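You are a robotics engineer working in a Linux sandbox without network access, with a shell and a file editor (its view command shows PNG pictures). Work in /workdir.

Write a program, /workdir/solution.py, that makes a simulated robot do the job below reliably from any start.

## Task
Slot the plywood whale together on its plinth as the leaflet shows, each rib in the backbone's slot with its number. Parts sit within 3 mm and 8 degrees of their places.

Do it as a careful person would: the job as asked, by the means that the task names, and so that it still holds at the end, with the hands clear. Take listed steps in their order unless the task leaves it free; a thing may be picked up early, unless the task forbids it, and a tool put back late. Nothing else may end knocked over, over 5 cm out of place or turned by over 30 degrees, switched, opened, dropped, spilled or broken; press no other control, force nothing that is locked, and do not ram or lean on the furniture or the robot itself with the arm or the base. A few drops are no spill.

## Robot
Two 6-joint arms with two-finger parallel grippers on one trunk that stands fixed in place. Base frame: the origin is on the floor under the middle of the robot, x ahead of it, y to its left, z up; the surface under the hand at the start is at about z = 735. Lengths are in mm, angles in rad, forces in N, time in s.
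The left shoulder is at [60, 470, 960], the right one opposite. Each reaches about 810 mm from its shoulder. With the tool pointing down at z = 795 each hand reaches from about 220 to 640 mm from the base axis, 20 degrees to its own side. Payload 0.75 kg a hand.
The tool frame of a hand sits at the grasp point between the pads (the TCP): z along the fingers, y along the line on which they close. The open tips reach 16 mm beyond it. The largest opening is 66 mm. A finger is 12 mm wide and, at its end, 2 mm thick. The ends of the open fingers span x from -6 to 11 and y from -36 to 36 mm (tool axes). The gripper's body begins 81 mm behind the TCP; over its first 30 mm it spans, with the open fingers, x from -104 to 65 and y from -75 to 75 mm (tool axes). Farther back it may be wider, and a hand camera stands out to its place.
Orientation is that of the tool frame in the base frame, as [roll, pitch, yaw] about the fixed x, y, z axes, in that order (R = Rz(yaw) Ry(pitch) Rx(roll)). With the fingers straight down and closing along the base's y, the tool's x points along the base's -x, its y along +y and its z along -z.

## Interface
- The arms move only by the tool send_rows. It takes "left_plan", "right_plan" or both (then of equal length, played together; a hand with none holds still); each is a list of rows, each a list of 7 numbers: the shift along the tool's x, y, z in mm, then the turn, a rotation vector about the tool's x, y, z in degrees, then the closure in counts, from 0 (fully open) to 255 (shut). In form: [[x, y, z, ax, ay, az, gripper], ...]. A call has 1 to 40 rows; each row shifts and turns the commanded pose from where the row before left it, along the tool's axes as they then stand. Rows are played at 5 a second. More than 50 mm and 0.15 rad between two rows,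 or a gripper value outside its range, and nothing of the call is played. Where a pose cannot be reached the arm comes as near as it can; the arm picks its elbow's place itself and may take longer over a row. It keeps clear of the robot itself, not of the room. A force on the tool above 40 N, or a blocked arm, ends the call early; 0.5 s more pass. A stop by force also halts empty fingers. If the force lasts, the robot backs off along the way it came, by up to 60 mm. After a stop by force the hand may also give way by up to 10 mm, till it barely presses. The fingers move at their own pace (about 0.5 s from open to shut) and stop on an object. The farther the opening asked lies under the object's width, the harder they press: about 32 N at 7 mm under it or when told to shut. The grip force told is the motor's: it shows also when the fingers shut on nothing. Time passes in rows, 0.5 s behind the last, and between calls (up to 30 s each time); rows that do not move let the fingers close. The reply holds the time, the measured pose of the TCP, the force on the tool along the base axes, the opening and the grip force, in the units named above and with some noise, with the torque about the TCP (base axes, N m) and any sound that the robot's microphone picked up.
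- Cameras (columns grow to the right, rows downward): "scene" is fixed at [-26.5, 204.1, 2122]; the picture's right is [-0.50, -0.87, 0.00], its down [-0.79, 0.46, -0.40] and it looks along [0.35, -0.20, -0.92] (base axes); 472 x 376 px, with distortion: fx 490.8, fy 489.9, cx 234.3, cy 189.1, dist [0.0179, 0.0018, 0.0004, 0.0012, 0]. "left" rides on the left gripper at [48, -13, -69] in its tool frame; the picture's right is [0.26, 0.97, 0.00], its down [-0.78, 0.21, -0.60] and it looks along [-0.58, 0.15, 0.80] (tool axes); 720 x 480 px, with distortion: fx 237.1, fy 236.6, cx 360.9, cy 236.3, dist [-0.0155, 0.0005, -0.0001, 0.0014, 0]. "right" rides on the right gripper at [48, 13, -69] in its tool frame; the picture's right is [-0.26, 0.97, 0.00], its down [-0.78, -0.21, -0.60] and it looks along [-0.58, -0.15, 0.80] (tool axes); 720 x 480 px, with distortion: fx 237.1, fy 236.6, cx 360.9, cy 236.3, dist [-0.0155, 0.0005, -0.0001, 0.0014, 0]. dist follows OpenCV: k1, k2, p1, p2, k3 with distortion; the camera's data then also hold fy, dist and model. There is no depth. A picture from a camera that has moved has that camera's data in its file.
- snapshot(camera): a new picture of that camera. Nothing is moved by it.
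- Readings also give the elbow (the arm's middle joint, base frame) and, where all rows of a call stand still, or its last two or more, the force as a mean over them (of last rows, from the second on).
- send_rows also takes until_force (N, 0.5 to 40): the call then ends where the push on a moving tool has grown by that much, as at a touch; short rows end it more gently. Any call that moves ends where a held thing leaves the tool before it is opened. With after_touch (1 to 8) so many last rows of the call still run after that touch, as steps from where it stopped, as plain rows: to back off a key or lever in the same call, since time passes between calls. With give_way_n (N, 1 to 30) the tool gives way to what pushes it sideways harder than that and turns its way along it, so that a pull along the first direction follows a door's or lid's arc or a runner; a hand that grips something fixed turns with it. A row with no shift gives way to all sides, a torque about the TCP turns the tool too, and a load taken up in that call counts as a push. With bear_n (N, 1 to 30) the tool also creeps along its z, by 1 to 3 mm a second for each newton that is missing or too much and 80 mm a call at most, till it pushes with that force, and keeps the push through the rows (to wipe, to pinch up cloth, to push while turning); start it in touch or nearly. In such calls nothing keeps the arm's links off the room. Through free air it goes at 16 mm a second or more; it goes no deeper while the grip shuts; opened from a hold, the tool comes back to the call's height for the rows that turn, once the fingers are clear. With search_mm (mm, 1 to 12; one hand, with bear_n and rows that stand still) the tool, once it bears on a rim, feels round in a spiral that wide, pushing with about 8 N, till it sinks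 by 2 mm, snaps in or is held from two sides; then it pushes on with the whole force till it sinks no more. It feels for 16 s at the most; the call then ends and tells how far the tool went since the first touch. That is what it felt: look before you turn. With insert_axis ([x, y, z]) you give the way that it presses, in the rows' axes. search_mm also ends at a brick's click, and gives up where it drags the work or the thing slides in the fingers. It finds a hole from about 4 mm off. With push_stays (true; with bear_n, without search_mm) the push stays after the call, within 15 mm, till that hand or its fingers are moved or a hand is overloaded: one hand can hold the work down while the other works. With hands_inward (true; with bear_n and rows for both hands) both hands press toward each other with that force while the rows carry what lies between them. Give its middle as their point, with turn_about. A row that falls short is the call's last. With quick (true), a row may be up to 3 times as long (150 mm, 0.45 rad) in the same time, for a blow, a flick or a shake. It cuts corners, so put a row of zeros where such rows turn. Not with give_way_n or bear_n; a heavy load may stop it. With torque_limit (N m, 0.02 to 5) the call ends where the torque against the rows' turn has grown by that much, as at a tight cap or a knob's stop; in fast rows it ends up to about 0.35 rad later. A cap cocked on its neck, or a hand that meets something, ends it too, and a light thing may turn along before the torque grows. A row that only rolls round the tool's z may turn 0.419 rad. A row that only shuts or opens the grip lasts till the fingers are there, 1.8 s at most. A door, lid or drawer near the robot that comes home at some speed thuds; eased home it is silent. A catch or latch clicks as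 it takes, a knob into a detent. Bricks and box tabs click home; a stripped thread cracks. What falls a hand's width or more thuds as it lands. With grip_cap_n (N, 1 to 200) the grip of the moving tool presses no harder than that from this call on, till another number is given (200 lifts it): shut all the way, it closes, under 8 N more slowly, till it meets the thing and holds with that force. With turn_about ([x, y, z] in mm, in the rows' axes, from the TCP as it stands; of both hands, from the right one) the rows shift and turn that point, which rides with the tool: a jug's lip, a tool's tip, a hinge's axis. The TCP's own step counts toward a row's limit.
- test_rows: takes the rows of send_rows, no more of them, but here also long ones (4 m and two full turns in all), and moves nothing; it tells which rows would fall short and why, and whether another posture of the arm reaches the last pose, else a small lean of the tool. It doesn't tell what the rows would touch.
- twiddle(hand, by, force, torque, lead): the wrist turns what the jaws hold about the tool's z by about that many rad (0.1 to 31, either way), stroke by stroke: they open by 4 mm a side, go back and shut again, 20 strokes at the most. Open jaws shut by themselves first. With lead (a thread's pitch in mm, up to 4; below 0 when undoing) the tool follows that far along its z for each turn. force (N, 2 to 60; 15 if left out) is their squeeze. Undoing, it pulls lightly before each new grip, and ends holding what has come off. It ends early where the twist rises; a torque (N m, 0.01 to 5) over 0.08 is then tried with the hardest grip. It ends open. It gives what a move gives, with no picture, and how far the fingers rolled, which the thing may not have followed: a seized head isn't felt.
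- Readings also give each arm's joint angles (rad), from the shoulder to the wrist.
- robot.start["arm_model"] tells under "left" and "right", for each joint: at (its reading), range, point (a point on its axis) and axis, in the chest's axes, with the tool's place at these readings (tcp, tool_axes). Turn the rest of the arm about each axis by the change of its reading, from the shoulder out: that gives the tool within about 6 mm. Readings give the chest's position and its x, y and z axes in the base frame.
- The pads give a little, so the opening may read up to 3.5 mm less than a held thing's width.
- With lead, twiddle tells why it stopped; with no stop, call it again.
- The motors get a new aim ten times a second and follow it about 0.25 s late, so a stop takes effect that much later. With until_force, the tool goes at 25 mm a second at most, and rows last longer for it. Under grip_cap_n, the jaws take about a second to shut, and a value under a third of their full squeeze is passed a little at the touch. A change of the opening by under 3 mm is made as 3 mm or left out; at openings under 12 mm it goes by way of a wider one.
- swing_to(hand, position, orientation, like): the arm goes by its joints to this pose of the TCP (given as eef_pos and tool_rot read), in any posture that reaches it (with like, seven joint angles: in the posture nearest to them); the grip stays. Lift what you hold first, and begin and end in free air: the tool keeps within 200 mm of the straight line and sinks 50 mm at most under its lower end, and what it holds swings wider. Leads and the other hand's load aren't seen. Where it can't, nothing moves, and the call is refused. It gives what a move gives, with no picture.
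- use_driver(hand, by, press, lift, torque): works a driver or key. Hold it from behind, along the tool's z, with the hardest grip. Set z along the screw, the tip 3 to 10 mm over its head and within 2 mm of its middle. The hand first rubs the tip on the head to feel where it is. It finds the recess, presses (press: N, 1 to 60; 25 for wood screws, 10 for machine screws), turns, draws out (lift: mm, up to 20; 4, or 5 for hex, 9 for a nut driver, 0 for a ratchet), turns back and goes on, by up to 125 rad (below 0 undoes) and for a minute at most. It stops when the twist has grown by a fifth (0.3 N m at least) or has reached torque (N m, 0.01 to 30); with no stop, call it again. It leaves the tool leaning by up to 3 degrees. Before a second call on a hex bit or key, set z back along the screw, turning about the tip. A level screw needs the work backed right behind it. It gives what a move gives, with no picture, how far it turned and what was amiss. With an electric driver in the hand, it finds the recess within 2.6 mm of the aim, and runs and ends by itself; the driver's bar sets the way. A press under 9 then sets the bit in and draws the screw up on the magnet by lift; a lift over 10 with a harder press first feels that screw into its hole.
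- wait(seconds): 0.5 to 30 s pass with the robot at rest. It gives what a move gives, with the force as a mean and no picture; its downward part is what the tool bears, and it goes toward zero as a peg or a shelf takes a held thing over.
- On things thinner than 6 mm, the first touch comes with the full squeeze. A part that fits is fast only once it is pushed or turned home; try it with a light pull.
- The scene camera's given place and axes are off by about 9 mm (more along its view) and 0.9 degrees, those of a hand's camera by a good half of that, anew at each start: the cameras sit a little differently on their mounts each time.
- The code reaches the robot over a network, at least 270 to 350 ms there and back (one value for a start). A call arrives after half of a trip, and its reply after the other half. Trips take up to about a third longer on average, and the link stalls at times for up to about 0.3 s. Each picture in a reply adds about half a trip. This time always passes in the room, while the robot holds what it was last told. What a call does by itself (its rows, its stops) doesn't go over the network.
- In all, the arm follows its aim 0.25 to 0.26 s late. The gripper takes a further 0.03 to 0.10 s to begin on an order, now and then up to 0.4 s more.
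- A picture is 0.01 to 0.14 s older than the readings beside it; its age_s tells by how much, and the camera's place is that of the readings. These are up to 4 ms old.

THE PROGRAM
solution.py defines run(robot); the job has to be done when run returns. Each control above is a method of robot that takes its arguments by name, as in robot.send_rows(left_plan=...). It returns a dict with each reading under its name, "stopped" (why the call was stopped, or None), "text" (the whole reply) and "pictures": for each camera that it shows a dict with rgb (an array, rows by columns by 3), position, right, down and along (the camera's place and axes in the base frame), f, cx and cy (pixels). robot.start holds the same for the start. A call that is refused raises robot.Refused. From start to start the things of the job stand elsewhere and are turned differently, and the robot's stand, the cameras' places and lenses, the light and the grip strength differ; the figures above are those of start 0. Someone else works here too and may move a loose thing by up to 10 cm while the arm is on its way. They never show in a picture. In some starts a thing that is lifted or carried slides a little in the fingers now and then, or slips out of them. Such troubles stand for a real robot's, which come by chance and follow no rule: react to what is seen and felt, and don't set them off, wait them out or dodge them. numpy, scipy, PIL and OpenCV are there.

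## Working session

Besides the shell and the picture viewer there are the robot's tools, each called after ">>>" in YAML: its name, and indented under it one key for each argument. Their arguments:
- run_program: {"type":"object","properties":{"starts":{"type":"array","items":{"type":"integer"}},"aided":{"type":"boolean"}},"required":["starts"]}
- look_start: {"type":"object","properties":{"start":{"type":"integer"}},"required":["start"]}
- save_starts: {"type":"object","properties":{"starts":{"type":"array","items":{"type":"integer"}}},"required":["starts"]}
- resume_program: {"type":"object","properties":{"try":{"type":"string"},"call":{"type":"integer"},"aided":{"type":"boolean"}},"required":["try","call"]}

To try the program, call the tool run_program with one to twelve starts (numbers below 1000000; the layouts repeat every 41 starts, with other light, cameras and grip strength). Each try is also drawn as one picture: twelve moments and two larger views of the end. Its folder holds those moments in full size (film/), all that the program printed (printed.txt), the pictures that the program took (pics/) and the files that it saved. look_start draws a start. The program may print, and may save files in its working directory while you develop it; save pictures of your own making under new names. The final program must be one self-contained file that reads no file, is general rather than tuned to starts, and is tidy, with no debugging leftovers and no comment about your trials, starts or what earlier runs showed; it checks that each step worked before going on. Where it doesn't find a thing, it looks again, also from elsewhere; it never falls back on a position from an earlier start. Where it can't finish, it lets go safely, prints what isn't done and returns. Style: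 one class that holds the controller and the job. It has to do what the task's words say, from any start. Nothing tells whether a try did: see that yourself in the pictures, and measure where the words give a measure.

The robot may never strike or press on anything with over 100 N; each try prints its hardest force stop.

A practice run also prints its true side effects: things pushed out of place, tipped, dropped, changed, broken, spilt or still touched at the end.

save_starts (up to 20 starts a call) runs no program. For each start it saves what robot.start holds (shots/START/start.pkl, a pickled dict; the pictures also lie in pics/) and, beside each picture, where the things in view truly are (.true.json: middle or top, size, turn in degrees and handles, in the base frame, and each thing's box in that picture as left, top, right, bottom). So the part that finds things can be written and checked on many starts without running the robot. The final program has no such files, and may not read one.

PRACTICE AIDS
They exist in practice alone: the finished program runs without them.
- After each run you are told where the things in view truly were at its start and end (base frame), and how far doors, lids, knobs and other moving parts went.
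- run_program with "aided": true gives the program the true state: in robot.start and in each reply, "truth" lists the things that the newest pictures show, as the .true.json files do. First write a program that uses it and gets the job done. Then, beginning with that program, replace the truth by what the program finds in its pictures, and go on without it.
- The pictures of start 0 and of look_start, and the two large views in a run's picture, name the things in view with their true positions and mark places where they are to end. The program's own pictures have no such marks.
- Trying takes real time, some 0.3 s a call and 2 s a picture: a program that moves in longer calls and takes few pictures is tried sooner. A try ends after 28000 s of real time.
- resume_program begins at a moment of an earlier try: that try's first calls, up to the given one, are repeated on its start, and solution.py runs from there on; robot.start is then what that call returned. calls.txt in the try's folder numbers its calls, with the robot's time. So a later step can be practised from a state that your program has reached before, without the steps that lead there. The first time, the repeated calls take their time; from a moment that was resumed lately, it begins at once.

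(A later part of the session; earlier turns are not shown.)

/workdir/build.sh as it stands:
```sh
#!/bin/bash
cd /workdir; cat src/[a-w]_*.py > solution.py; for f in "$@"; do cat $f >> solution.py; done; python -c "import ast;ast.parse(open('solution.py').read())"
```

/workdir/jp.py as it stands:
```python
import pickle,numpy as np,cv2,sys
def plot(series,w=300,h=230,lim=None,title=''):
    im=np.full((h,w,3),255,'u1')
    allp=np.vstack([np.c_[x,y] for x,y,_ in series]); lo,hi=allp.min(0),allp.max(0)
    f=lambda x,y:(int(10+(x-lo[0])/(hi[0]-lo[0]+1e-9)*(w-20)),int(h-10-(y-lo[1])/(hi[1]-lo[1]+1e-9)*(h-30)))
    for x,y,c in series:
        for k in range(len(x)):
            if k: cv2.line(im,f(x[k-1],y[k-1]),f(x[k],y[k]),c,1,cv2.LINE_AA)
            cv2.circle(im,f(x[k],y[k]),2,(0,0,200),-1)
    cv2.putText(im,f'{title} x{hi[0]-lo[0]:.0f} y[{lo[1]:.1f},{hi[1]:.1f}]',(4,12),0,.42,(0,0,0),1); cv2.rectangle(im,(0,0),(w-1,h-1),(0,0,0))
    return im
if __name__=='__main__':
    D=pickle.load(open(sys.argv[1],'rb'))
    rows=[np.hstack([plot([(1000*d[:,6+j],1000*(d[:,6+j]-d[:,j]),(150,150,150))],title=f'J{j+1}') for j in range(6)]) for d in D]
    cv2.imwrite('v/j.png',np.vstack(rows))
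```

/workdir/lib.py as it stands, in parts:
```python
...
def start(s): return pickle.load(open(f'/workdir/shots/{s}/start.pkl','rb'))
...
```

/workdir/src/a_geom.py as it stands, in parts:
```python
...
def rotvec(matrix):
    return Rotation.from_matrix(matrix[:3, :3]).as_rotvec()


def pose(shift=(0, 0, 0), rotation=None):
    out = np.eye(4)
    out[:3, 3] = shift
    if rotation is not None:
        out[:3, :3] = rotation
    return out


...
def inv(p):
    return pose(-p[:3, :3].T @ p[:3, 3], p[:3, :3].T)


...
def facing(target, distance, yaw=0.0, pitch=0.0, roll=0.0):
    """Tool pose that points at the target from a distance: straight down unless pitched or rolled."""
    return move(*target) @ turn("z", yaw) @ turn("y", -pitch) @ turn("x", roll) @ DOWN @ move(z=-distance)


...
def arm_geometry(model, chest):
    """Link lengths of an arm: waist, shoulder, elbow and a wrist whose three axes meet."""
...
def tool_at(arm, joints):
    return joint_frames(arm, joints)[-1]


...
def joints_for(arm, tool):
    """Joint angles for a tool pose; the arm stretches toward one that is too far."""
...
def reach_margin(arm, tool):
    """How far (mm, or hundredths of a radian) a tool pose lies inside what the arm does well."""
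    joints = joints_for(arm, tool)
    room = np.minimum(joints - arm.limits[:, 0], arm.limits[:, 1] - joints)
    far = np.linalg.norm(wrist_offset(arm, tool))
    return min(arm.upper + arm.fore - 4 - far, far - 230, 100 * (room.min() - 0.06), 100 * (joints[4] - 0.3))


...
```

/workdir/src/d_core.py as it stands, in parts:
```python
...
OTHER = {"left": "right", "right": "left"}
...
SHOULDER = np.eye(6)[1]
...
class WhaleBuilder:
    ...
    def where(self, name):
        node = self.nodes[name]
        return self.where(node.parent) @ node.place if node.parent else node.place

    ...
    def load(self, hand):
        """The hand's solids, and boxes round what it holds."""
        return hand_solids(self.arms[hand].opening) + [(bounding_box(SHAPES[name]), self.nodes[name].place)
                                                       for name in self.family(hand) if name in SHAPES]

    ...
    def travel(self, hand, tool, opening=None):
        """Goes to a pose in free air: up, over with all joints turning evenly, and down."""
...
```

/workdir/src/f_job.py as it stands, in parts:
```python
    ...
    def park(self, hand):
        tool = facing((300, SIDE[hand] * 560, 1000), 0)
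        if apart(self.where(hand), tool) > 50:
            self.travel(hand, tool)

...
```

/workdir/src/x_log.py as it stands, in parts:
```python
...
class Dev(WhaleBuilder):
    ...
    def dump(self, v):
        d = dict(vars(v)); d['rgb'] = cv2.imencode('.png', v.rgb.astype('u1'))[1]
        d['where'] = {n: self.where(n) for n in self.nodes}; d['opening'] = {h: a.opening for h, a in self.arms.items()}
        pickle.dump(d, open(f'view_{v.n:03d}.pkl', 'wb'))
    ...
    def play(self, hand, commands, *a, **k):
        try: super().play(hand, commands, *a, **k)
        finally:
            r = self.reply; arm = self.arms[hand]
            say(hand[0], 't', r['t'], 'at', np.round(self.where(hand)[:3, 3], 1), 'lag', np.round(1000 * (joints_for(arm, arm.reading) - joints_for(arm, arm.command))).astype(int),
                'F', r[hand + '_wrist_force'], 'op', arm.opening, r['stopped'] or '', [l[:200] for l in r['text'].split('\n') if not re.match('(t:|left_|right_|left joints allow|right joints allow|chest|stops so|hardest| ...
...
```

View /workdir/v/j.png

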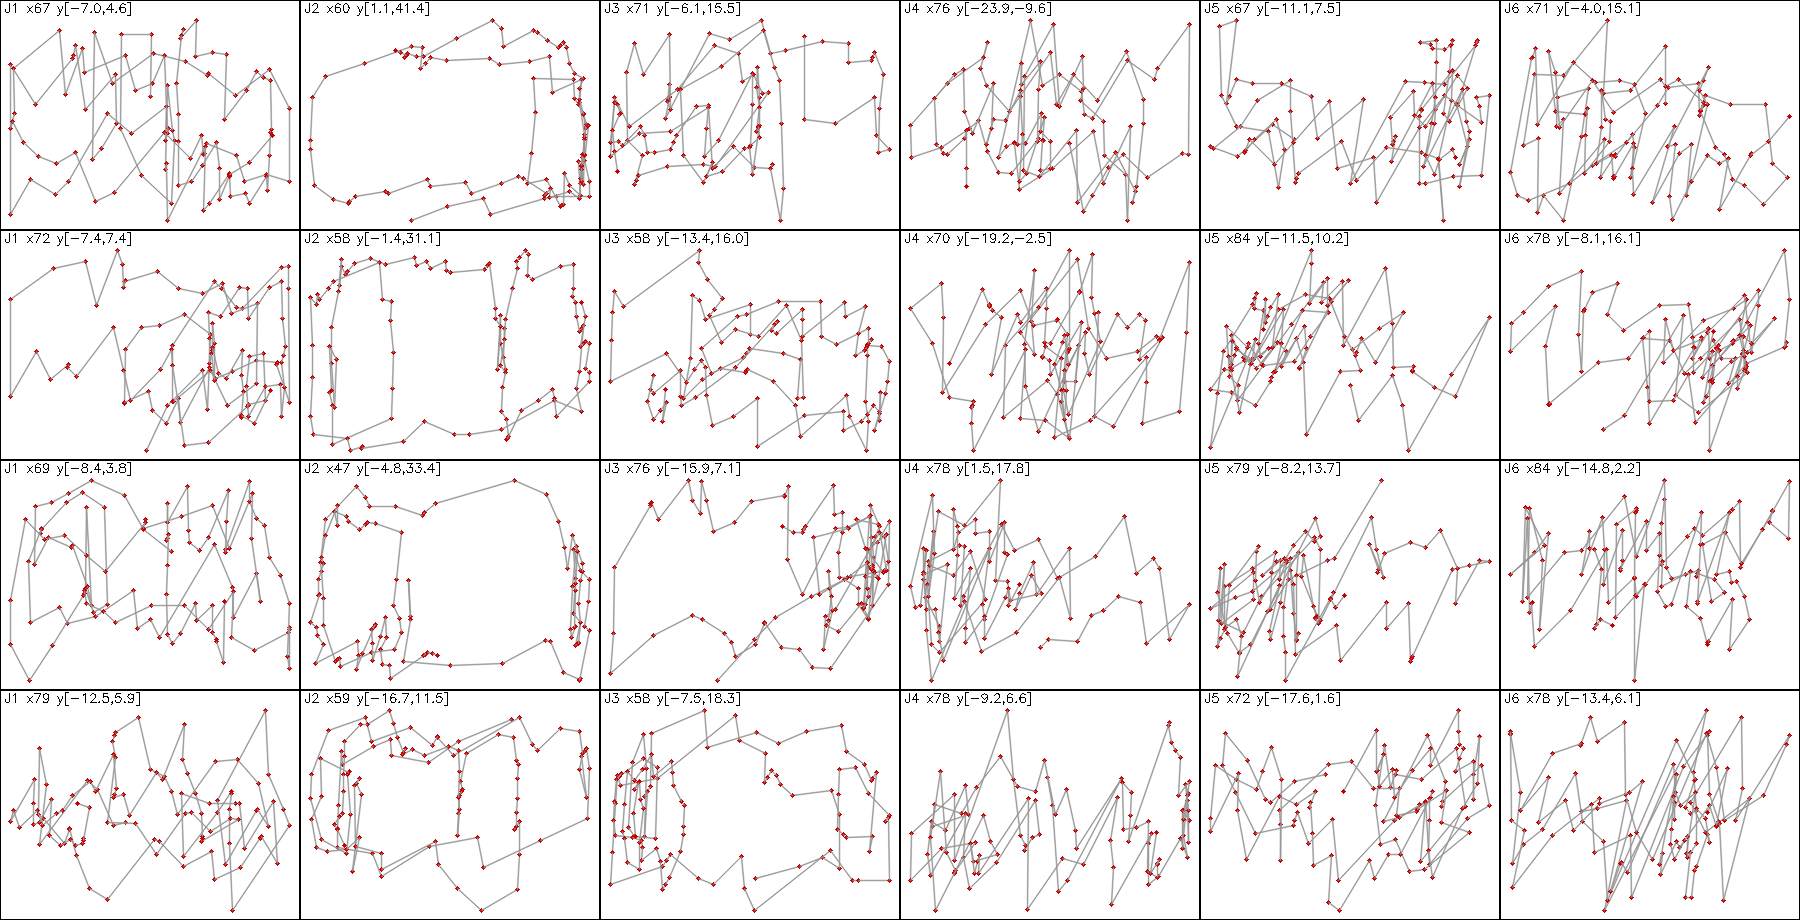

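```bash
cd /workdir && export OMP_NUM_THREADS=1; python - <<'E'
from dev import *
D=pickle.load(open('runs/016_start8/joints.pkl','rb'))
np.set_printoptions(precision=1,suppress=True,linewidth=200)
for key in ('ry','x','z'):
    print(key)
    r=D[key]; arm=r[0]['arm']; c0=joints_for(arm,r[0]['cmd']); q0=joints_for(arm,r[0]['read']); last=None
    for k,e in enumerate(r):
        c=joints_for(arm,e['cmd'])-c0; q=joints_for(arm,e['read'])-q0; qq=np.delete(e['q'],2)-np.delete(r[0]['q'],2)
        if last is None or abs(q-last).max()>0.0009: print(k,1000*c,1000*q,1000*qq,e['F'])
        last=q
for key in D:
    if key.startswith('rep'):
        print(key,[np.round(1000*(joints_for(arm,e['read'])-joints_for(arm,e['cmd']))).astype(int).tolist() for e in D[key]])
E
```

```text
ry
0 [0. 0. 0. 0. 0. 0.] [0. 0. 0. 0. 0. 0.] [0. 0. 0. 0. 0. 0.] [1.3, -0.1, 3.6]
1 [ 0.   0.6 -1.   0.   1.4  0. ] [-0.5  0.2  2.6 -0.  -2.8 -0.5] [ 0.  0.  2.  0. -3.  0.] [1.4, 0.7, 3.0]
2 [ 0.   1.2 -1.9  0.   2.8  0. ] [ 0.5  1.   2.8 -2.2 -1.8  1.4] [ 0.  0.  2.  0. -3.  0.] [1.3, 0.2, 2.9]
3 [ 0.   1.9 -2.9  0.   4.2  0. ] [ 1.2  0.8  4.2 -2.2 -3.   2.1] [ 0.  2.  3.  0. -3.  0.] [1.7, 0.4, 2.4]
4 [ 0.   2.5 -3.8  0.   5.5  0. ] [ 1.2  1.1  5.3 -2.2 -3.4  2.1] [-1.  2.  3.  0. -3.  0.] [1.6, -0.1, 3.0]
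5 [ 0.   3.1 -4.8  0.   6.9  0. ] [ 0.7  0.6  6.4 -2.2 -4.   2.7] [-1.  2.  5.  0. -3. -2.] [0.2, 0.6, 1.2]
6 [ 0.   3.7 -5.8  0.   8.3  0. ] [ 0.9  1.8  5.3 -2.2 -2.1  2.9] [-1.  2.  5.  0. -3. -2.] [0.4, 0.1, 1.7]
7 [ 0.   4.4 -6.7  0.   9.7  0. ] [ 0.9  1.9  6.2 -2.2 -0.1  4.1] [-1.  2.  5.  0.  0. -2.] [-3.9, -0.6, -0.2]
11 [  0.    6.9 -10.6   0.   15.2   0. ] [ 1.4  2.4  6.9 -2.2 -1.3  2.4] [-1.  3.  5.  0.  0. -2.] [-1.8, -0.4, 1.1]
12 [  0.    7.5 -11.5   0.   16.6   0. ] [ 2.1  4.8  5.5 -2.2  1.8  3.1] [-1.  5.  3.  0.  2. -2.] [-5.3, 1.0, 1.0]
14 [  0.    8.7 -13.5   0.   19.4   0. ] [ 2.4  6.7  2.9 -2.2  4.4  3.3] [-1.  7.  3.  0.  4. -2.] [-3.8, -0.2, 0.5]
17 [  0.   10.6 -16.4   0.   23.5   0. ] [ 2.6  7.9  1.8 -2.2  9.3  2.5] [-1.  7.  2.  0.  9. -2.] [-6.5, -0.5, -0.2]
19 [  0.   11.9 -18.3   0.   26.3   0. ] [ 2.4  8.2  1.4 -2.2 11.5  2.2] [-3.  9.  0.  0. 12. -2.] [-6.9, 0.5, -1.5]
20 [  0.   12.5 -19.3   0.   27.7   0. ] [ 2.4  8.8  0.5 -2.2 11.8  2.2] [-3.  9. -2.  0. 12. -2.] [-5.0, -0.3, -0.7]
21 [  0.   13.1 -20.2   0.   29.1   0. ] [ 2.4  9.4 -0.5 -2.2 12.1  2.2] [-3.  9. -2.  0. 12. -2.] [-4.4, 0.3, 0.2]
22 [  0.   13.8 -21.2   0.   30.5   0. ] [ 3.1 13.6 -4.5 -2.2 18.8  3.9] [-3. 14. -4.  0. 18. -2.] [-5.5, 0.7, -1.1]
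23 [  0.   14.4 -22.1   0.   31.8   0. ] [ 3.1 14.1 -5.5 -2.2 19.5  3.8] [-3. 14. -5.  0. 18. -2.] [-5.1, 0.0, -1.0]
26 [  0.   16.3 -25.    0.   36.    0. ] [ 3.6 15.  -6.9 -2.2 20.   4.3] [-3. 14. -5.  0. 18. -2.] [-5.3, 0.2, -0.2]
27 [  0.   16.9 -26.    0.   37.4   0. ] [ 3.6 13.2 -4.2 -2.2 17.   4.3] [-3. 14. -7.  0. 18. -2.] [-4.5, 1.2, 0.2]
28 [  0.   17.6 -27.    0.   38.7   0. ] [  3.3  17.6 -10.4  -2.2  27.9   4. ] [ -3.  17. -12.   0.  28.  -2.] [-8.4, 0.8, -0.4]
29 [  0.   18.2 -27.9   0.   40.1   0. ] [  3.6  18.3 -12.   -2.1  28.7   4.2] [ -3.  17. -12.   0.  28.  -2.] [-5.5, -0.4, 0.0]
35 [  0.   22.  -33.7   0.   48.4   0. ] [  4.3  19.  -17.6  -2.1  41.6   4.8] [ -3.  19. -19.   0.  42.  -2.] [-7.9, -0.3, -0.4]
37 [  0.   23.3 -35.7   0.   51.2   0. ] [  4.1  19.9 -19.8  -2.1  41.9   4.6] [ -3.  21. -21.   0.  42.  -2.] [-5.8, 0.3, 0.3]
38 [  0.   23.9 -36.6   0.   52.5   0. ] [  4.1  20.4 -20.9  -2.1  42.5   4.6] [ -3.  21. -23.   0.  42.  -2.] [-5.6, 0.4, -0.9]
39 [  0.   24.5 -37.6   0.   53.9   0. ] [  4.1  20.9 -22.   -2.1  43.2   4.5] [ -3.  21. -23.   0.  42.  -2.] [-4.2, -0.3, -0.1]
x
0 [0. 0. 0. 0. 0. 0.] [0. 0. 0. 0. 0. 0.] [0. 0. 0. 0. 0. 0.] [1.2, -0.9, 2.9]
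1 [ 0.  -0.4  0.7  0.  -0.2  0. ] [ 0.  -0.4  2.  -0.  -1.7  0. ] [ 0.  0.  2.  0. -2.  0.] [0.6, 0.4, 2.8]
2 [ 0.  -0.9  1.4  0.  -0.5  0. ] [-0.2  0.6  3.1  0.  -1.7 -0.2] [ 0.  2.  2.  0. -2.  0.] [0.4, -0.7, 3.5]
3 [ 0.  -1.3  2.1  0.  -0.7  0. ] [-0.7  1.9  2.2  1.1 -0.1 -1.2] [ 0.  2.  2.  0. -2.  0.] [-0.8, 0.7, 2.4]
4 [ 0.  -1.8  2.8  0.  -1.   0. ] [-0.7  1.8  3.7  1.1 -1.6 -1.2] [ 0.  2.  4.  0. -2.  0.] [0.1, -0.1, 2.2]
5 [ 0.  -2.2  3.4  0.  -1.2  0. ] [-0.7  2.   4.7  1.1 -2.6 -1.2] [ 0.  2.  4.  0. -2.  0.] [-0.7, 0.0, 1.1]
6 [ 0.  -2.7  4.1  0.  -1.5  0. ] [-1.   2.2  7.3  1.1 -5.4 -1.4] [ 0.  2.  7.  0. -5.  0.] [3.2, 0.3, 2.4]
7 [ 0.  -3.1  4.8  0.  -1.7  0. ] [-1.   3.   7.4  1.1 -4.5 -1.4] [ 0.  2.  7.  2. -7.  0.] [2.6, 0.7, 1.4]
8 [ 0.  -3.6  5.5  0.  -1.9  0. ] [-0.5  2.3  9.   1.1 -5.2 -0.9] [ 0.  2.  9.  2. -7.  0.] [1.6, 0.3, 1.4]
9 [ 0.  -4.   6.2  0.  -2.2  0. ] [-0.5  1.9 10.2  1.1 -6.1 -0.9] [ 0.  4.  9.  2. -7.  0.] [1.5, 0.4, 1.5]
10 [ 0.  -4.4  6.9  0.  -2.4  0. ] [-0.5  3.1  9.1  1.1 -4.2 -0.9] [ 0.  4. 11.  2. -7.  0.] [0.7, 0.3, 0.4]
12 [ 0.  -5.3  8.2  0.  -2.9  0. ] [-1.2  3.2 10.8  1.1 -6.  -1.6] [ 0.  4. 11.  2. -7.  0.] [0.5, 0.5, 0.2]
15 [ 0.  -6.7 10.3  0.  -3.6  0. ] [-1.2  3.5 11.1  1.1 -5.6 -1.6] [ 0.  4. 11.  2. -7.  0.] [-1.2, 0.4, 0.7]
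19 [ 0.  -8.4 13.   0.  -4.6  0. ] [-0.5  3.2 12.3  1.1 -6.5 -2.9] [ 0.  4. 12.  2. -7.  0.] [1.5, 0.1, 1.0]
22 [ 0.  -9.8 15.1  0.  -5.3  0. ] [-0.5  3.9 12.3  1.1 -5.2 -2.9] [ 0.  4. 14.  2. -7.  0.] [0.8, -0.4, -0.1]
23 [  0.  -10.2  15.8   0.   -5.5   0. ] [ 0.5  3.6 12.8 -1.1 -5.4 -1. ] [ 0.  4. 14.  2. -9.  0.] [1.1, 0.1, 0.9]
26 [  0.  -11.5  17.8   0.   -6.3   0. ] [-0.2  3.4 14.9 -1.1 -7.3 -1.7] [ 0.  4. 14.  2. -7.  0.] [0.7, 0.6, -0.5]
29 [  0.  -12.9  19.9   0.   -7.    0. ] [-0.2  2.5 17.1 -1.1 -8.6 -1.7] [ 0.  2. 16.  2. -7.  0.] [4.1, 0.5, 1.3]
30 [  0.  -13.3  20.5   0.   -7.2   0. ] [-0.   2.7 16.5 -1.1 -6.1 -0.5] [ 0.  2. 16.  2. -9.  0.] [3.5, 0.1, 0.5]
32 [  0.  -14.2  21.9   0.   -7.7   0. ] [-0.   2.1 18.1 -1.1 -7.2 -0.5] [ 0.  2. 18.  2. -9.  0.] [4.6, 0.0, 0.5]
33 [  0.  -14.6  22.6   0.   -7.9   0. ] [-0.   1.6 19.2 -1.1 -7.8  0.5] [ 0.  2. 19.  2. -9.  0.] [5.8, 0.1, -0.2]
41 [  0.  -18.2  28.    0.   -9.8   0. ] [-0.2  0.4 22.5 -1.1 -9.9  0.3] [  0.   0.  23.   2. -10.   0.] [4.1, 0.0, 1.2]
42 [  0.  -18.6  28.7   0.  -10.1   0. ] [ -0.2  -0.3  24.   -1.1 -10.7   0.3] [  0.   0.  23.   2. -12.   0.] [3.7, 0.4, 0.6]
46 [  0.  -20.4  31.4   0.  -11.    0. ] [ -0.7  -1.   26.5  -1.1 -12.5  -0.1] [  0.   0.  26.   2. -14.   0.] [4.3, 0.1, 0.7]
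z
0 [0. 0. 0. 0. 0. 0.] [0. 0. 0. 0. 0. 0.] [0. 0. 0. 0. 0. 0.] [1.6, -0.2, 3.5]
1 [ 0.   0.3  0.3  0.  -0.6  0. ] [-0.   0.8  0.2  0.   1.  -0. ] [0. 2. 0. 0. 0. 0.] [1.4, 0.4, 2.7]
2 [ 0.   0.6  0.6  0.  -1.2  0. ] [ 0.7  1.   6.   0.  -2.1  0.7] [ 0.  2.  5.  0. -2.  0.] [2.7, -0.4, 2.9]
3 [ 0.   0.8  0.9  0.  -1.8  0. ] [ 0.7  0.9  7.4  0.  -3.3  0.7] [ 0.  2.  7.  0. -2.  0.] [-0.5, 0.1, 1.7]
4 [ 0.   1.1  1.2  0.  -2.3  0. ] [ 0.7  0.8  8.2  0.  -4.  -1.3] [ 0.  2.  7.  0. -2.  0.] [0.8, -0.3, 1.4]
5 [ 0.   1.4  1.5  0.  -2.9  0. ] [ 0.5  1.7  7.6  0.1 -2.3 -1.5] [ 0.  2.  7.  0. -2.  0.] [0.5, 0.9, 2.4]
7 [ 0.   2.   2.1  0.  -4.1  0. ] [ 0.5  1.3  9.6  0.1 -4.  -1.5] [ 0.  2.  8.  0. -2.  0.] [0.3, 0.6, 1.4]
8 [ 0.   2.2  2.4  0.  -4.7  0. ] [-0.2  3.5  8.8  0.1 -3.3 -2.2] [ 0.  4.  8.  0. -3.  0.] [-4.4, -0.4, 0.5]
15 [ 0.   4.2  4.5  0.  -8.7  0. ] [ 0.7  5.   9.7  0.  -9.8 -1.2] [-2.  6.  8.  0. -9.  0.] [-0.3, -0.7, 1.9]
16 [ 0.   4.5  4.8  0.  -9.3  0. ] [  0.2   5.9   9.9   0.  -10.8  -1.7] [-2.  7.  8.  0. -9.  0.] [-1.1, -1.0, 1.9]
17 [ 0.   4.8  5.1  0.  -9.9  0. ] [ 0.2  7.1  8.8  0.  -8.9 -1.7] [-2.  7. 10.  0. -9.  0.] [-0.2, 0.7, 2.1]
18 [  0.    5.1   5.4   0.  -10.5   0. ] [  0.5   7.5  10.    0.  -10.5  -1.5] [  0.   7.  10.   0. -10.   0.] [-2.5, 0.0, 2.4]
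21 [  0.    5.9   6.3   0.  -12.2   0. ] [  0.7   7.7  11.9   0.  -12.6  -1.2] [  0.   9.  10.   0. -10.   0.] [0.6, -0.2, 2.2]
23 [  0.    6.5   6.9   0.  -13.4   0. ] [  0.7   9.2  11.1   0.  -11.2  -1.2] [  0.   9.  10.   0. -12.   0.] [-1.7, 1.0, 1.9]
27 [  0.    7.7   8.1   0.  -15.7   0. ] [  0.7  10.6  11.8   0.  -13.4  -1.2] [ -2.  11.  12.   0. -12.   0.] [-0.8, 0.4, 1.7]
29 [  0.    8.2   8.7   0.  -16.9   0. ] [  0.9  10.7  13.5  -0.  -17.2  -0.9] [ -2.  11.  12.   0. -15.   0.] [2.7, -0.3, 2.7]
30 [  0.    8.5   9.    0.  -17.5   0. ] [  0.7   9.8  15.6  -0.  -18.4  -1.1] [ -2.  11.  14.   0. -15.   0.] [2.5, 0.2, 1.9]
31 [  0.    8.8   9.2   0.  -18.1   0. ] [  0.7  10.7  15.    0.  -16.7  -1.2] [ -2.  11.  14.   0. -15.   0.] [1.5, 0.5, 1.7]
32 [  0.    9.1   9.5   0.  -18.6   0. ] [  0.7  10.8  15.9   0.  -17.7  -1.1] [ -2.  13.  15.   0. -17.   0.] [1.0, -0.3, 1.2]
rep30_2 [[5, 3, -17, -10, 3, 11], [8, 5, -23, -10, 5, 15], [8, 1, -17, -10, 4, 15], [3, 4, -19, -10, 4, 9], [4, 5, -24, -10, 9, 9], [3, 1, -23, -9, 12, 9], [4, 6, -23, -10, 6, 10], [5, -3, -10, -10, 1, 10], [5, 0, -12, -10, 1, 10], [5, 0, -22, -9, 12, 10]]
rep3_2 [[4, 4, -22, -10, 5, 10], [5, 0, -16, -10, 4, 10], [4, 3, -19, -10, 6, 12], [5, 3, -21, -10, 6, 11], [5, 2, -17, -10, 3, 11], [5, 4, -17, -10, 1, 10], [5, 3, -16, -10, 1, 10], [5, -1, -12, -10, 1, 11], [5, 2, -14, -10, 0, 13], [5, 0, -13, -10, 1, 12]]
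rep1_2 [[5, 3, -14, -10, 2, 12], [5, 4, -14, -10, -2, 11], [5, 4, -6, -10, -9, 11], [6, 2, -4, -10, -11, 14], [6, 2, 5, -10, -16, 12], [6, 5, 5, -10, -20, 11], [6, 10, -1, -10, -17, 12], [5, 10, -1, -10, -21, 11], [5, 16, 0, -10, -25, 11], [6, 16, -1, -10, -25, 14]]
rep30_6 [[6, 18, 1, -10, -29, 12], [2, 14, 0, -10, -25, 8], [2, 15, 7, -10, -32, 8], [3, 9, 15, -10, -36, 9], [2, 9, 9, -10, -27, 8], [2, 12, 5, -10, -26, 8], [2, 15, 1, -10, -25, 8], [3, 14, 1, -10, -25, 11], [5, 14, 6, -10, -30, 12], [6, 13, 7, -10, -29, 12]]
```

```bash
cd /workdir && export OMP_NUM_THREADS=1; cat > id1.py <<'E'
from dev import *
from jp import plot
D=pickle.load(open('runs/016_start8/joints.pkl','rb'))
np.set_printoptions(precision=2,suppress=True,linewidth=200)
def jac(arm,q):
    T=tool_at(arm,q); J=np.zeros((6,6))
    for j in range(6):
        d=np.eye(6)[j]*1e-5; U=tool_at(arm,q+d); J[:3,j]=(U-T)[:3,3]/1e-5/1000; J[3:,j]=rotvec(U@inv(T))/1e-5
    return J
rows=[]
for key in ('ry','rz','x','y','z'):
    r=D[key]; arm=r[0]['arm']
    C=np.array([joints_for(arm,e['cmd']) for e in r]); Q=np.array([joints_for(arm,e['read']) for e in r]); QQ=np.array([np.delete(e['q'],2) for e in r])
    tau=np.array([jac(arm,q).T@np.r_[e['F'],e['T']] for q,e in zip(Q,r)])
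    k=np.arange(len(r))
    rows.append(np.hstack([plot([(k,tau[:,j],(150,150,150))],h=160,title=f'{key} tau{j+1}') for j in range(6)]))
    rows.append(np.hstack([plot([(k,1000*(Q-C)[:,j],(150,150,250))],h=120,title=f'{key} lag{j+1}') for j in range(6)]))
cv2.imwrite('v/j.png',np.vstack(rows))
E
python id1.py
```

```text
(no output)
```

View /workdir/v/j.png

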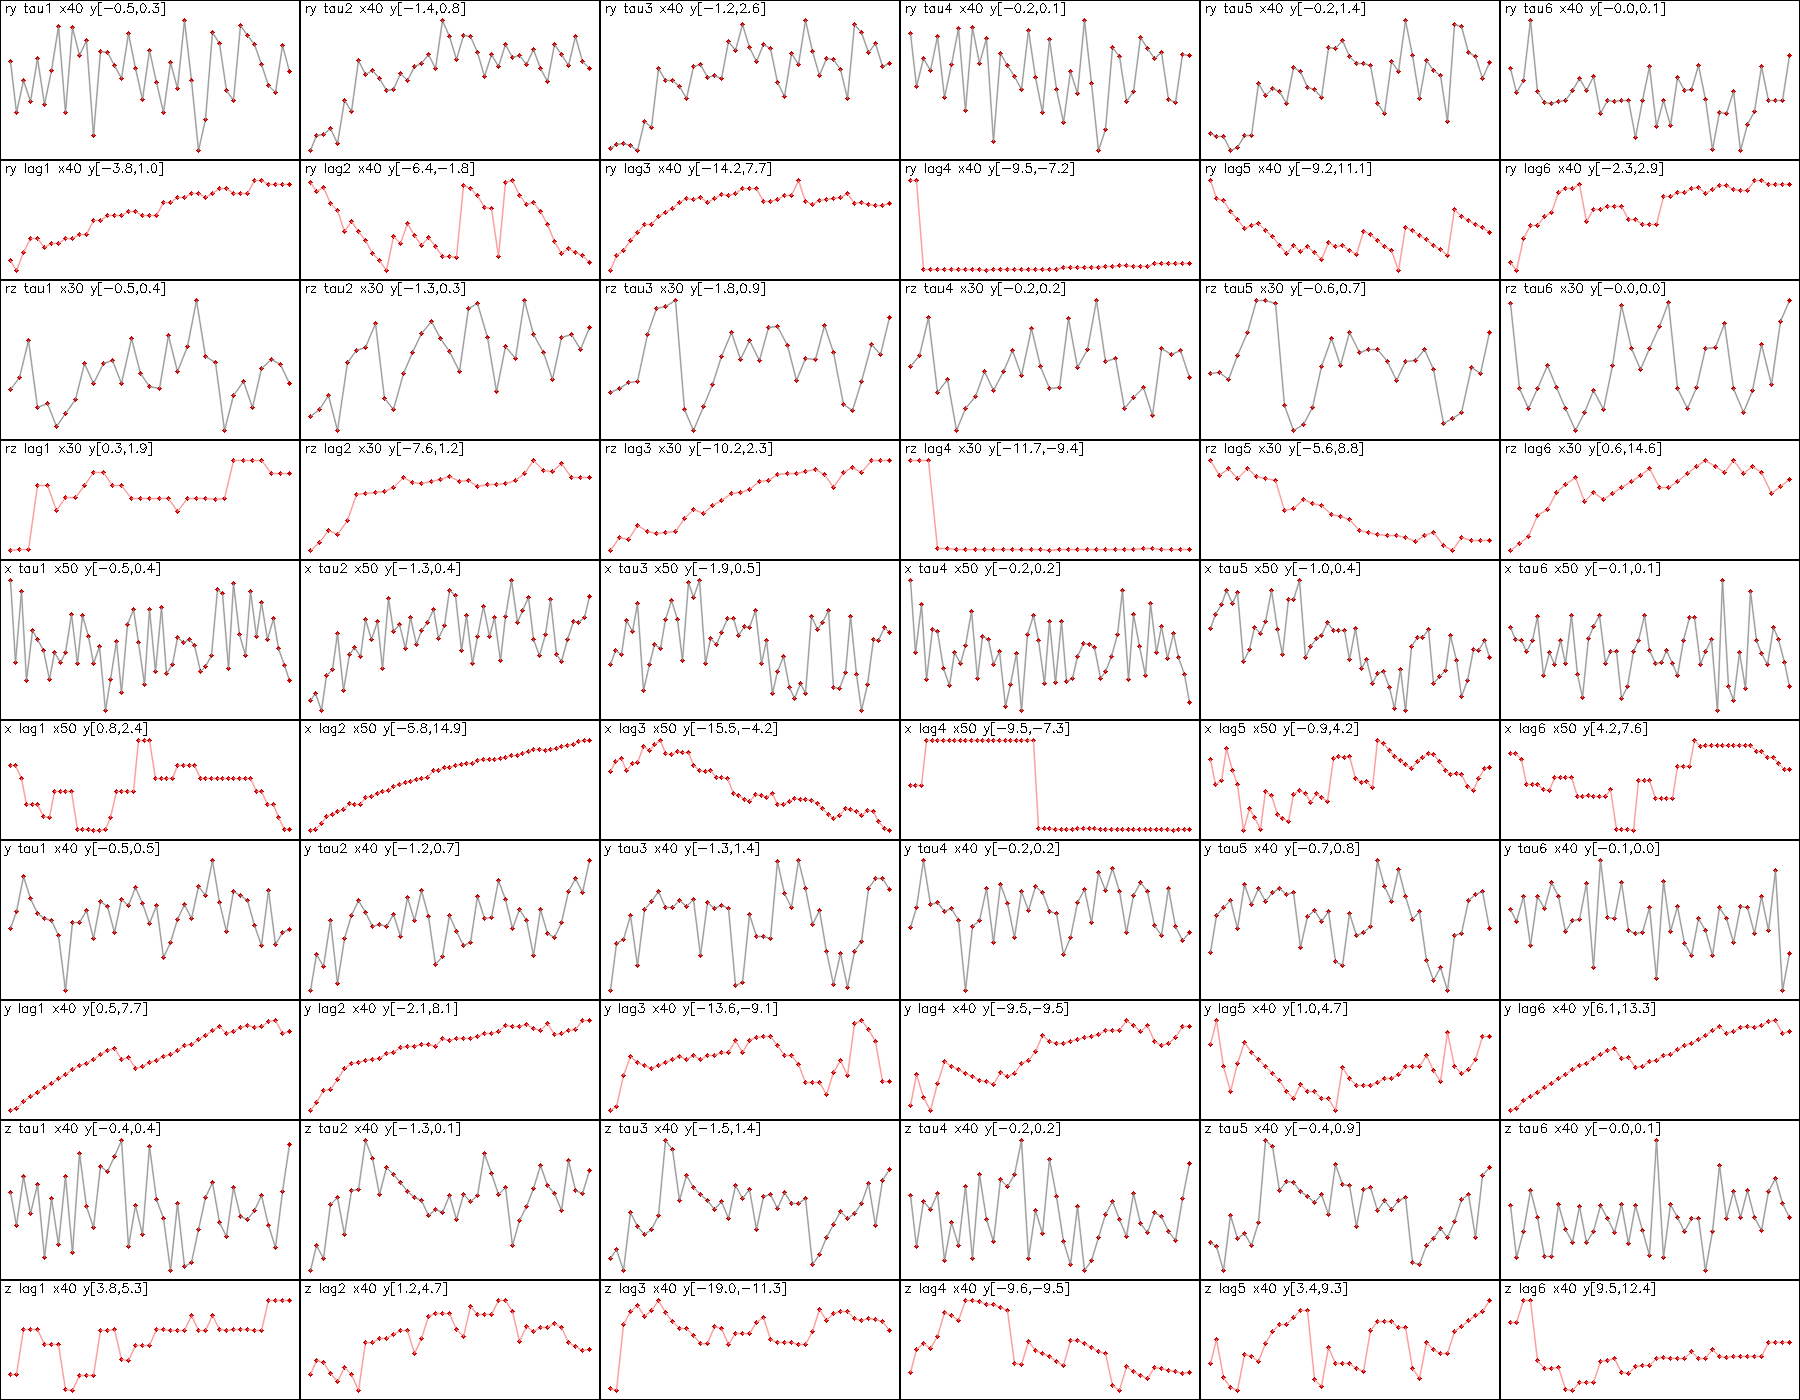

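```bash
cd /workdir && cat > ex_e.py <<'E'

def run(robot):
    b = Dev(robot); out = []
    rng = np.random.default_rng(int(abs(robot.start['left_eef_pos'][0]) * 10))
    for hand, tool in (('left', facing((420, 60, 900), 0, 0)), ('right', facing((480, -420, 860), 0, 0)), ('left', facing((600, -60, 900), 0, -40, 25))):
        arm = b.arms[hand]
        b.park(OTHER[hand]); b.travel(hand, tool)
        q0 = joints_for(arm, arm.command); q = q0.copy(); s = rng.choice([-1, 1], 6); rec = []
        for k in range(200):
            kick = k // 25 % 4
            s = np.where(rng.random(6) < 0.15, -s, s); s = np.where(abs(q - q0) > 0.045, -np.sign(q - q0), s)
            q = q + s * rng.uniform(0.001, 0.010, 6) * (1, 1.5, 1.3, 1, 1, 1) * (rng.random(6) < 0.7) * (k % 8 != 7)
            back = q - SHOULDER * s[1] * (0.007 if kick < 3 else 0.012)
            path = [[q], [back, q], [q, back, q], [q, back, q, back, q]][kick]
            b.play(hand, [tool_at(arm, j) for j in path], pace=25)
            r = b.reply
            rec.append(dict(t=r['t'], kick=kick, path=path, c=joints_for(arm, arm.command), q=joints_for(arm, arm.reading), F=np.r_[r[hand + '_wrist_force'], r[hand + '_ft_torque']], enc=np.delete(r[hand + '_joint angles'], 2)))
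        out.append((vars(arm).copy(), rec))
    pickle.dump(out, open('joints.pkl', 'wb'))
E
./build.sh src/x_log.py ex_e.py
```

```text
(no output)
```

>>> run_program:
  starts: [8,12,3]

```text
start 8: the program crashed; ended at 775 s after 406 calls; force stops 0; side effects: none; picture: runs/020_start8/film.png
truly, at the start (base frame, mm): slotted plinth middle [378.0, 19.0, 745.0], turned -84.0 degrees; plywood leg middle [543.0, 434.0, 782.0], turned -89.0 degrees; plywood leg middle [553.0, -313.0, 782.0], turned -84.0 degrees; blue wave middle [273.0, 429.0, 757.0], turned -89.0 degrees; teal wave middle [338.0, -335.0, 757.0], turned -84.0 degrees; black name plate middle [284.0, -340.0, 756.0], turned -84.0 degrees; beige rib middle [328.0, 384.0, 772.0], turned -89.0 degrees; blue rib middle [382.0, 385.0, 776.0], turned -89.0 degrees; white flipper rib middle [435.0, 432.0, 779.0], turned -89.0 degrees; beige rib middle [490.0, 387.0, 780.0], turned -89.0 degrees; blue rib middle [488.0, 479.0, 779.0], turned -89.0 degrees; white rib middle [380.0, 477.0, 778.0], turned -89.0 degrees; beige rib middle [504.0, -364.0, 775.0], turned -84.0 degrees; blue rib middle [494.0, -273.0, 772.0], turned -84.0 degrees; white rib middle [440.0, -278.0, 769.0], turned -84.0 degrees; beige rib middle [396.0, -375.0, 766.0], turned -84.0 degrees
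truly, at the end (base frame, mm): slotted plinth middle [378.0, 19.0, 745.0], turned -84.0 degrees; plywood leg middle [543.0, 434.0, 782.0], turned -89.0 degrees; plywood leg middle [553.0, -313.0, 782.0], turned -84.0 degrees; blue wave middle [273.0, 429.0, 757.0], turned -89.0 degrees; teal wave middle [338.0, -335.0, 757.0], turned -84.0 degrees; black name plate middle [284.0, -340.0, 756.0], turned -84.0 degrees; beige rib middle [328.0, 384.0, 772.0], turned -89.0 degrees; blue rib middle [382.0, 385.0, 776.0], turned -89.0 degrees; white flipper rib middle [435.0, 432.0, 779.0], turned -89.0 degrees; beige rib middle [490.0, 387.0, 780.0], turned -89.0 degrees; blue rib middle [488.0, 479.0, 779.0], turned -89.0 degrees; white rib middle [380.0, 477.0, 778.0], turned -89.0 degrees; beige rib middle [504.0, -364.0, 775.0], turned -84.0 degrees; blue rib middle [494.0, -273.0, 772.0], turned -84.0 degrees; white rib middle [440.0, -278.0, 769.0], turned -84.0 degrees; beige rib middle [396.0, -375.0, 766.0], turned -84.0 degrees
Traceback (most recent call last):
  File "solution.py", line 1549, in run
    b.park(OTHER[hand]); b.travel(hand, tool)
                         ~~~~~~~~^^^^^^^^^^^^
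  File "solution.py", line 1531, in f
    try: return getattr(WhaleBuilder, name)(self, *a, **k)
                ~~~~~~~~~~~~~~~~~~~~~~~~~~~^^^^^^^^^^^^^^^
  File "solution.py", line 1111, in travel
    self.play(hand, path, opening, 40)
    ~~~~~~~~~^^^^^^^^^^^^^^^^^^^^^^^^^
  File "solution.py", line 1523, in play
    try: super().play(hand, commands, *a, **k)
         ~~~~~~~~~~~~^^^^^^^^^^^^^^^^^^^^^^^^^
  File "solution.py", line 973, in play
    raise Trouble(f"the {hand} arm stopped short")
<run_path>.Trouble: the left arm stopped short

start 12: the program crashed; ended at 727 s after 406 calls; force stops 0; side effects: none; picture: runs/020_start12/film.png
truly, at the start (base frame, mm): slotted plinth middle [517.0, 62.0, 745.0], turned -94.0 degrees; plywood leg middle [760.0, 480.0, 782.0], turned -91.0 degrees; plywood leg middle [712.0, -285.0, 782.0], turned -84.0 degrees; blue wave middle [490.0, 483.0, 757.0], turned -91.0 degrees; teal wave middle [497.0, -308.0, 757.0], turned -84.0 degrees; black name plate middle [443.0, -313.0, 756.0], turned -84.0 degrees; beige rib middle [543.0, 436.0, 772.0], turned -91.0 degrees; blue rib middle [597.0, 436.0, 776.0], turned -91.0 degrees; white flipper rib middle [652.0, 481.0, 779.0], turned -91.0 degrees; beige rib middle [705.0, 434.0, 780.0], turned -91.0 degrees; blue rib middle [706.0, 526.0, 779.0], turned -91.0 degrees; white rib middle [598.0, 528.0, 778.0], turned -91.0 degrees; beige rib middle [663.0, -336.0, 775.0], turned -84.0 degrees; blue rib middle [653.0, -245.0, 772.0], turned -84.0 degrees; white rib middle [599.0, -250.0, 769.0], turned -84.0 degrees; beige rib middle [556.0, -348.0, 766.0], turned -84.0 degrees
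truly, at the end (base frame, mm): slotted plinth middle [517.0, 62.0, 745.0], turned -94.0 degrees; plywood leg middle [760.0, 480.0, 782.0], turned -91.0 degrees; plywood leg middle [712.0, -285.0, 782.0], turned -84.0 degrees; blue wave middle [490.0, 483.0, 757.0], turned -91.0 degrees; teal wave middle [497.0, -308.0, 757.0], turned -84.0 degrees; black name plate middle [443.0, -313.0, 756.0], turned -84.0 degrees; beige rib middle [543.0, 436.0, 772.0], turned -91.0 degrees; blue rib middle [597.0, 436.0, 776.0], turned -91.0 degrees; white flipper rib middle [652.0, 481.0, 779.0], turned -91.0 degrees; beige rib middle [705.0, 434.0, 780.0], turned -91.0 degrees; blue rib middle [706.0, 526.0, 779.0], turned -91.0 degrees; white rib middle [598.0, 528.0, 778.0], turned -91.0 degrees; beige rib middle [663.0, -336.0, 775.0], turned -84.0 degrees; blue rib middle [653.0, -245.0, 772.0], turned -84.0 degrees; white rib middle [599.0, -250.0, 769.0], turned -84.0 degrees; beige rib middle [556.0, -348.0, 766.0], turned -84.0 degrees
Traceback (most recent call last):
  File "solution.py", line 1549, in run
    b.park(OTHER[hand]); b.travel(hand, tool)
                         ~~~~~~~~^^^^^^^^^^^^
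  File "solution.py", line 1531, in f
    try: return getattr(WhaleBuilder, name)(self, *a, **k)
                ~~~~~~~~~~~~~~~~~~~~~~~~~~~^^^^^^^^^^^^^^^
  File "solution.py", line 1111, in travel
    self.play(hand, path, opening, 40)
    ~~~~~~~~~^^^^^^^^^^^^^^^^^^^^^^^^^
  File "solution.py", line 1523, in play
    try: super().play(hand, commands, *a, **k)
         ~~~~~~~~~~~~^^^^^^^^^^^^^^^^^^^^^^^^^
  File "solution.py", line 973, in play
    raise Trouble(f"the {hand} arm stopped short")
<run_path>.Trouble: the left arm stopped short

start 3: the program crashed; ended at 745 s after 406 calls; force stops 0; side effects: none; picture: runs/020_start3/film.png
truly, at the start (base frame, mm): slotted plinth middle [485.0, -2.0, 745.0], turned -99.0 degrees; plywood leg middle [662.0, 321.0, 782.0], turned -90.0 degrees; plywood leg middle [697.0, -462.0, 782.0], turned -117.0 degrees; blue wave middle [392.0, 319.0, 757.0], turned -90.0 degrees; teal wave middle [505.0, -364.0, 757.0], turned -117.0 degrees; black name plate middle [457.0, -339.0, 756.0], turned -117.0 degrees; beige rib middle [447.0, 274.0, 772.0], turned -90.0 degrees; blue rib middle [501.0, 274.0, 776.0], turned -90.0 degrees; white flipper rib middle [554.0, 321.0, 779.0], turned -90.0 degrees; beige rib middle [609.0, 275.0, 780.0], turned -90.0 degrees; blue rib middle [608.0, 367.0, 779.0], turned -90.0 degrees; white rib middle [500.0, 366.0, 778.0], turned -90.0 degrees; beige rib middle [628.0, -479.0, 775.0], turned -117.0 degrees; blue rib middle [670.0, -397.0, 772.0], turned -117.0 degrees; white rib middle [622.0, -372.0, 769.0], turned -117.0 degrees; beige rib middle [532.0, -429.0, 766.0], turned -117.0 degrees
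truly, at the end (base frame, mm): slotted plinth middle [485.0, -2.0, 745.0], turned -99.0 degrees; plywood leg middle [662.0, 321.0, 782.0], turned -90.0 degrees; plywood leg middle [697.0, -462.0, 782.0], turned -117.0 degrees; blue wave middle [392.0, 319.0, 757.0], turned -90.0 degrees; teal wave middle [505.0, -364.0, 757.0], turned -117.0 degrees; black name plate middle [457.0, -339.0, 756.0], turned -117.0 degrees; beige rib middle [447.0, 274.0, 772.0], turned -90.0 degrees; blue rib middle [501.0, 274.0, 776.0], turned -90.0 degrees; white flipper rib middle [554.0, 321.0, 779.0], turned -90.0 degrees; beige rib middle [609.0, 275.0, 780.0], turned -90.0 degrees; blue rib middle [608.0, 367.0, 779.0], turned -90.0 degrees; white rib middle [500.0, 366.0, 778.0], turned -90.0 degrees; beige rib middle [628.0, -479.0, 775.0], turned -117.0 degrees; blue rib middle [670.0, -397.0, 772.0], turned -117.0 degrees; white rib middle [622.0, -372.0, 769.0], turned -117.0 degrees; beige rib middle [532.0, -429.0, 766.0], turned -117.0 degrees
Traceback (most recent call last):
  File "solution.py", line 1549, in run
    b.park(OTHER[hand]); b.travel(hand, tool)
                         ~~~~~~~~^^^^^^^^^^^^
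  File "solution.py", line 1531, in f
    try: return getattr(WhaleBuilder, name)(self, *a, **k)
                ~~~~~~~~~~~~~~~~~~~~~~~~~~~^^^^^^^^^^^^^^^
  File "solution.py", line 1111, in travel
    self.play(hand, path, opening, 40)
    ~~~~~~~~~^^^^^^^^^^^^^^^^^^^^^^^^^
  File "solution.py", line 1523, in play
    try: super().play(hand, commands, *a, **k)
         ~~~~~~~~~~~~^^^^^^^^^^^^^^^^^^^^^^^^^
  File "solution.py", line 973, in play
    raise Trouble(f"the {hand} arm stopped short")
<run_path>.Trouble: the left arm stopped short
```

```bash
cd /workdir && sed -i "s/facing((600, -60, 900), 0, -40, 25)/facing((540, 0, 900), 0, -40, 25)/; s/^    pickle.dump(out/        pickle.dump(out/" ex_e.py && ./build.sh src/x_log.py ex_e.py; export OMP_NUM_THREADS=1; python - <<'E'
from dev import *
import pickle
st=pickle.load(open('shots/8/start.pkl','rb')); chest=pose(st['chest position'],np.transpose(st['chest axes']))
arm=arm_geometry(st['arm_model']['left'],chest)
for t in (facing((420, 60, 900), 0, 0),facing((540, 0, 900), 0, -40, 25),facing((600, -60, 900), 0, -40, 25)): print(reach_margin(arm,t),joints_for(arm,t))
print(arm)
E
```

```text
38.56430485514147 [ 0.85  0.75  0.95 -0.    1.44  0.85]
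1.753035837375137 [ 0.79  1.04  0.47 -0.04  1.2   0.09]
-81.57704517028435 [ 0.79  1.2   0.2  -0.04  1.31  0.09]
namespace(shoulder=array([ 59.8, 470. , 960.2]), upper=np.float64(305.8649538603596), fore=np.float64(299.99203322755085), hand=np.float64(199.67976862967367), limits=array([[-3.05,  3.05],
       [-1.82,  1.22],
       [ 0.03,  3.11],
       [-3.05,  3.05],
       [-1.83,  2.2 ],
       [-3.05,  3.05]]), crook=np.float64(0.19595435075238465))
```

>>> run_program:
  starts: [8,12]
  aided: true

```text
start 8: the program ran to its end; ended at 1148 s after 606 calls; force stops 0; side effects: none; picture: runs/021_start8/film.png
truly, at the start (base frame, mm): slotted plinth middle [378.0, 19.0, 745.0], turned -84.0 degrees; plywood leg middle [543.0, 434.0, 782.0], turned -89.0 degrees; plywood leg middle [553.0, -313.0, 782.0], turned -84.0 degrees; blue wave middle [273.0, 429.0, 757.0], turned -89.0 degrees; teal wave middle [338.0, -335.0, 757.0], turned -84.0 degrees; black name plate middle [284.0, -340.0, 756.0], turned -84.0 degrees; beige rib middle [328.0, 384.0, 772.0], turned -89.0 degrees; blue rib middle [382.0, 385.0, 776.0], turned -89.0 degrees; white flipper rib middle [435.0, 432.0, 779.0], turned -89.0 degrees; beige rib middle [490.0, 387.0, 780.0], turned -89.0 degrees; blue rib middle [488.0, 479.0, 779.0], turned -89.0 degrees; white rib middle [380.0, 477.0, 778.0], turned -89.0 degrees; beige rib middle [504.0, -364.0, 775.0], turned -84.0 degrees; blue rib middle [494.0, -273.0, 772.0], turned -84.0 degrees; white rib middle [440.0, -278.0, 769.0], turned -84.0 degrees; beige rib middle [396.0, -375.0, 766.0], turned -84.0 degrees
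truly, at the end (base frame, mm): slotted plinth middle [378.0, 19.0, 745.0], turned -84.0 degrees; plywood leg middle [543.0, 434.0, 782.0], turned -89.0 degrees; plywood leg middle [553.0, -313.0, 782.0], turned -84.0 degrees; blue wave middle [273.0, 429.0, 757.0], turned -89.0 degrees; teal wave middle [338.0, -335.0, 757.0], turned -84.0 degrees; black name plate middle [284.0, -340.0, 756.0], turned -84.0 degrees; beige rib middle [328.0, 384.0, 772.0], turned -89.0 degrees; blue rib middle [382.0, 385.0, 776.0], turned -89.0 degrees; white flipper rib middle [435.0, 432.0, 779.0], turned -89.0 degrees; beige rib middle [490.0, 387.0, 780.0], turned -89.0 degrees; blue rib middle [488.0, 479.0, 779.0], turned -89.0 degrees; white rib middle [380.0, 477.0, 778.0], turned -89.0 degrees; beige rib middle [504.0, -364.0, 775.0], turned -84.0 degrees; blue rib middle [494.0, -273.0, 772.0], turned -84.0 degrees; white rib middle [440.0, -278.0, 769.0], turned -84.0 degrees; beige rib middle [396.0, -375.0, 766.0], turned -84.0 degrees

start 12: the program ran to its end; ended at 1074 s after 606 calls; force stops 0; side effects: none; picture: runs/021_start12/film.png
truly, at the start (base frame, mm): slotted plinth middle [517.0, 62.0, 745.0], turned -94.0 degrees; plywood leg middle [760.0, 480.0, 782.0], turned -91.0 degrees; plywood leg middle [712.0, -285.0, 782.0], turned -84.0 degrees; blue wave middle [490.0, 483.0, 757.0], turned -91.0 degrees; teal wave middle [497.0, -308.0, 757.0], turned -84.0 degrees; black name plate middle [443.0, -313.0, 756.0], turned -84.0 degrees; beige rib middle [543.0, 436.0, 772.0], turned -91.0 degrees; blue rib middle [597.0, 436.0, 776.0], turned -91.0 degrees; white flipper rib middle [652.0, 481.0, 779.0], turned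 -91.0 degrees; beige rib middle [705.0, 434.0, 780.0], turned -91.0 degrees; blue rib middle [706.0, 526.0, 779.0], turned -91.0 degrees; white rib middle [598.0, 528.0, 778.0], turned -91.0 degrees; beige rib middle [663.0, -336.0, 775.0], turned -84.0 degrees; blue rib middle [653.0, -245.0, 772.0], turned -84.0 degrees; white rib middle [599.0, -250.0, 769.0], turned -84.0 degrees; beige rib middle [556.0, -348.0, 766.0], turned -84.0 degrees
truly, at the end (base frame, mm): slotted plinth middle [517.0, 62.0, 745.0], turned -94.0 degrees; plywood leg middle [760.0, 480.0, 782.0], turned -91.0 degrees; plywood leg middle [712.0, -285.0, 782.0], turned -84.0 degrees; blue wave middle [490.0, 483.0, 757.0], turned -91.0 degrees; teal wave middle [497.0, -308.0, 757.0], turned -84.0 degrees; black name plate middle [443.0, -313.0, 756.0], turned -84.0 degrees; beige rib middle [543.0, 436.0, 772.0], turned -91.0 degrees; blue rib middle [597.0, 436.0, 776.0], turned -91.0 degrees; white flipper rib middle [652.0, 481.0, 779.0], turned -91.0 degrees; beige rib middle [705.0, 434.0, 780.0], turned -91.0 degrees; blue rib middle [706.0, 526.0, 779.0], turned -91.0 degrees; white rib middle [598.0, 528.0, 778.0], turned -91.0 degrees; beige rib middle [663.0, -336.0, 775.0], turned -84.0 degrees; blue rib middle [653.0, -245.0, 772.0], turned -84.0 degrees; white rib middle [599.0, -250.0, 769.0], turned -84.0 degrees; beige rib middle [556.0, -348.0, 766.0], turned -84.0 degrees
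```

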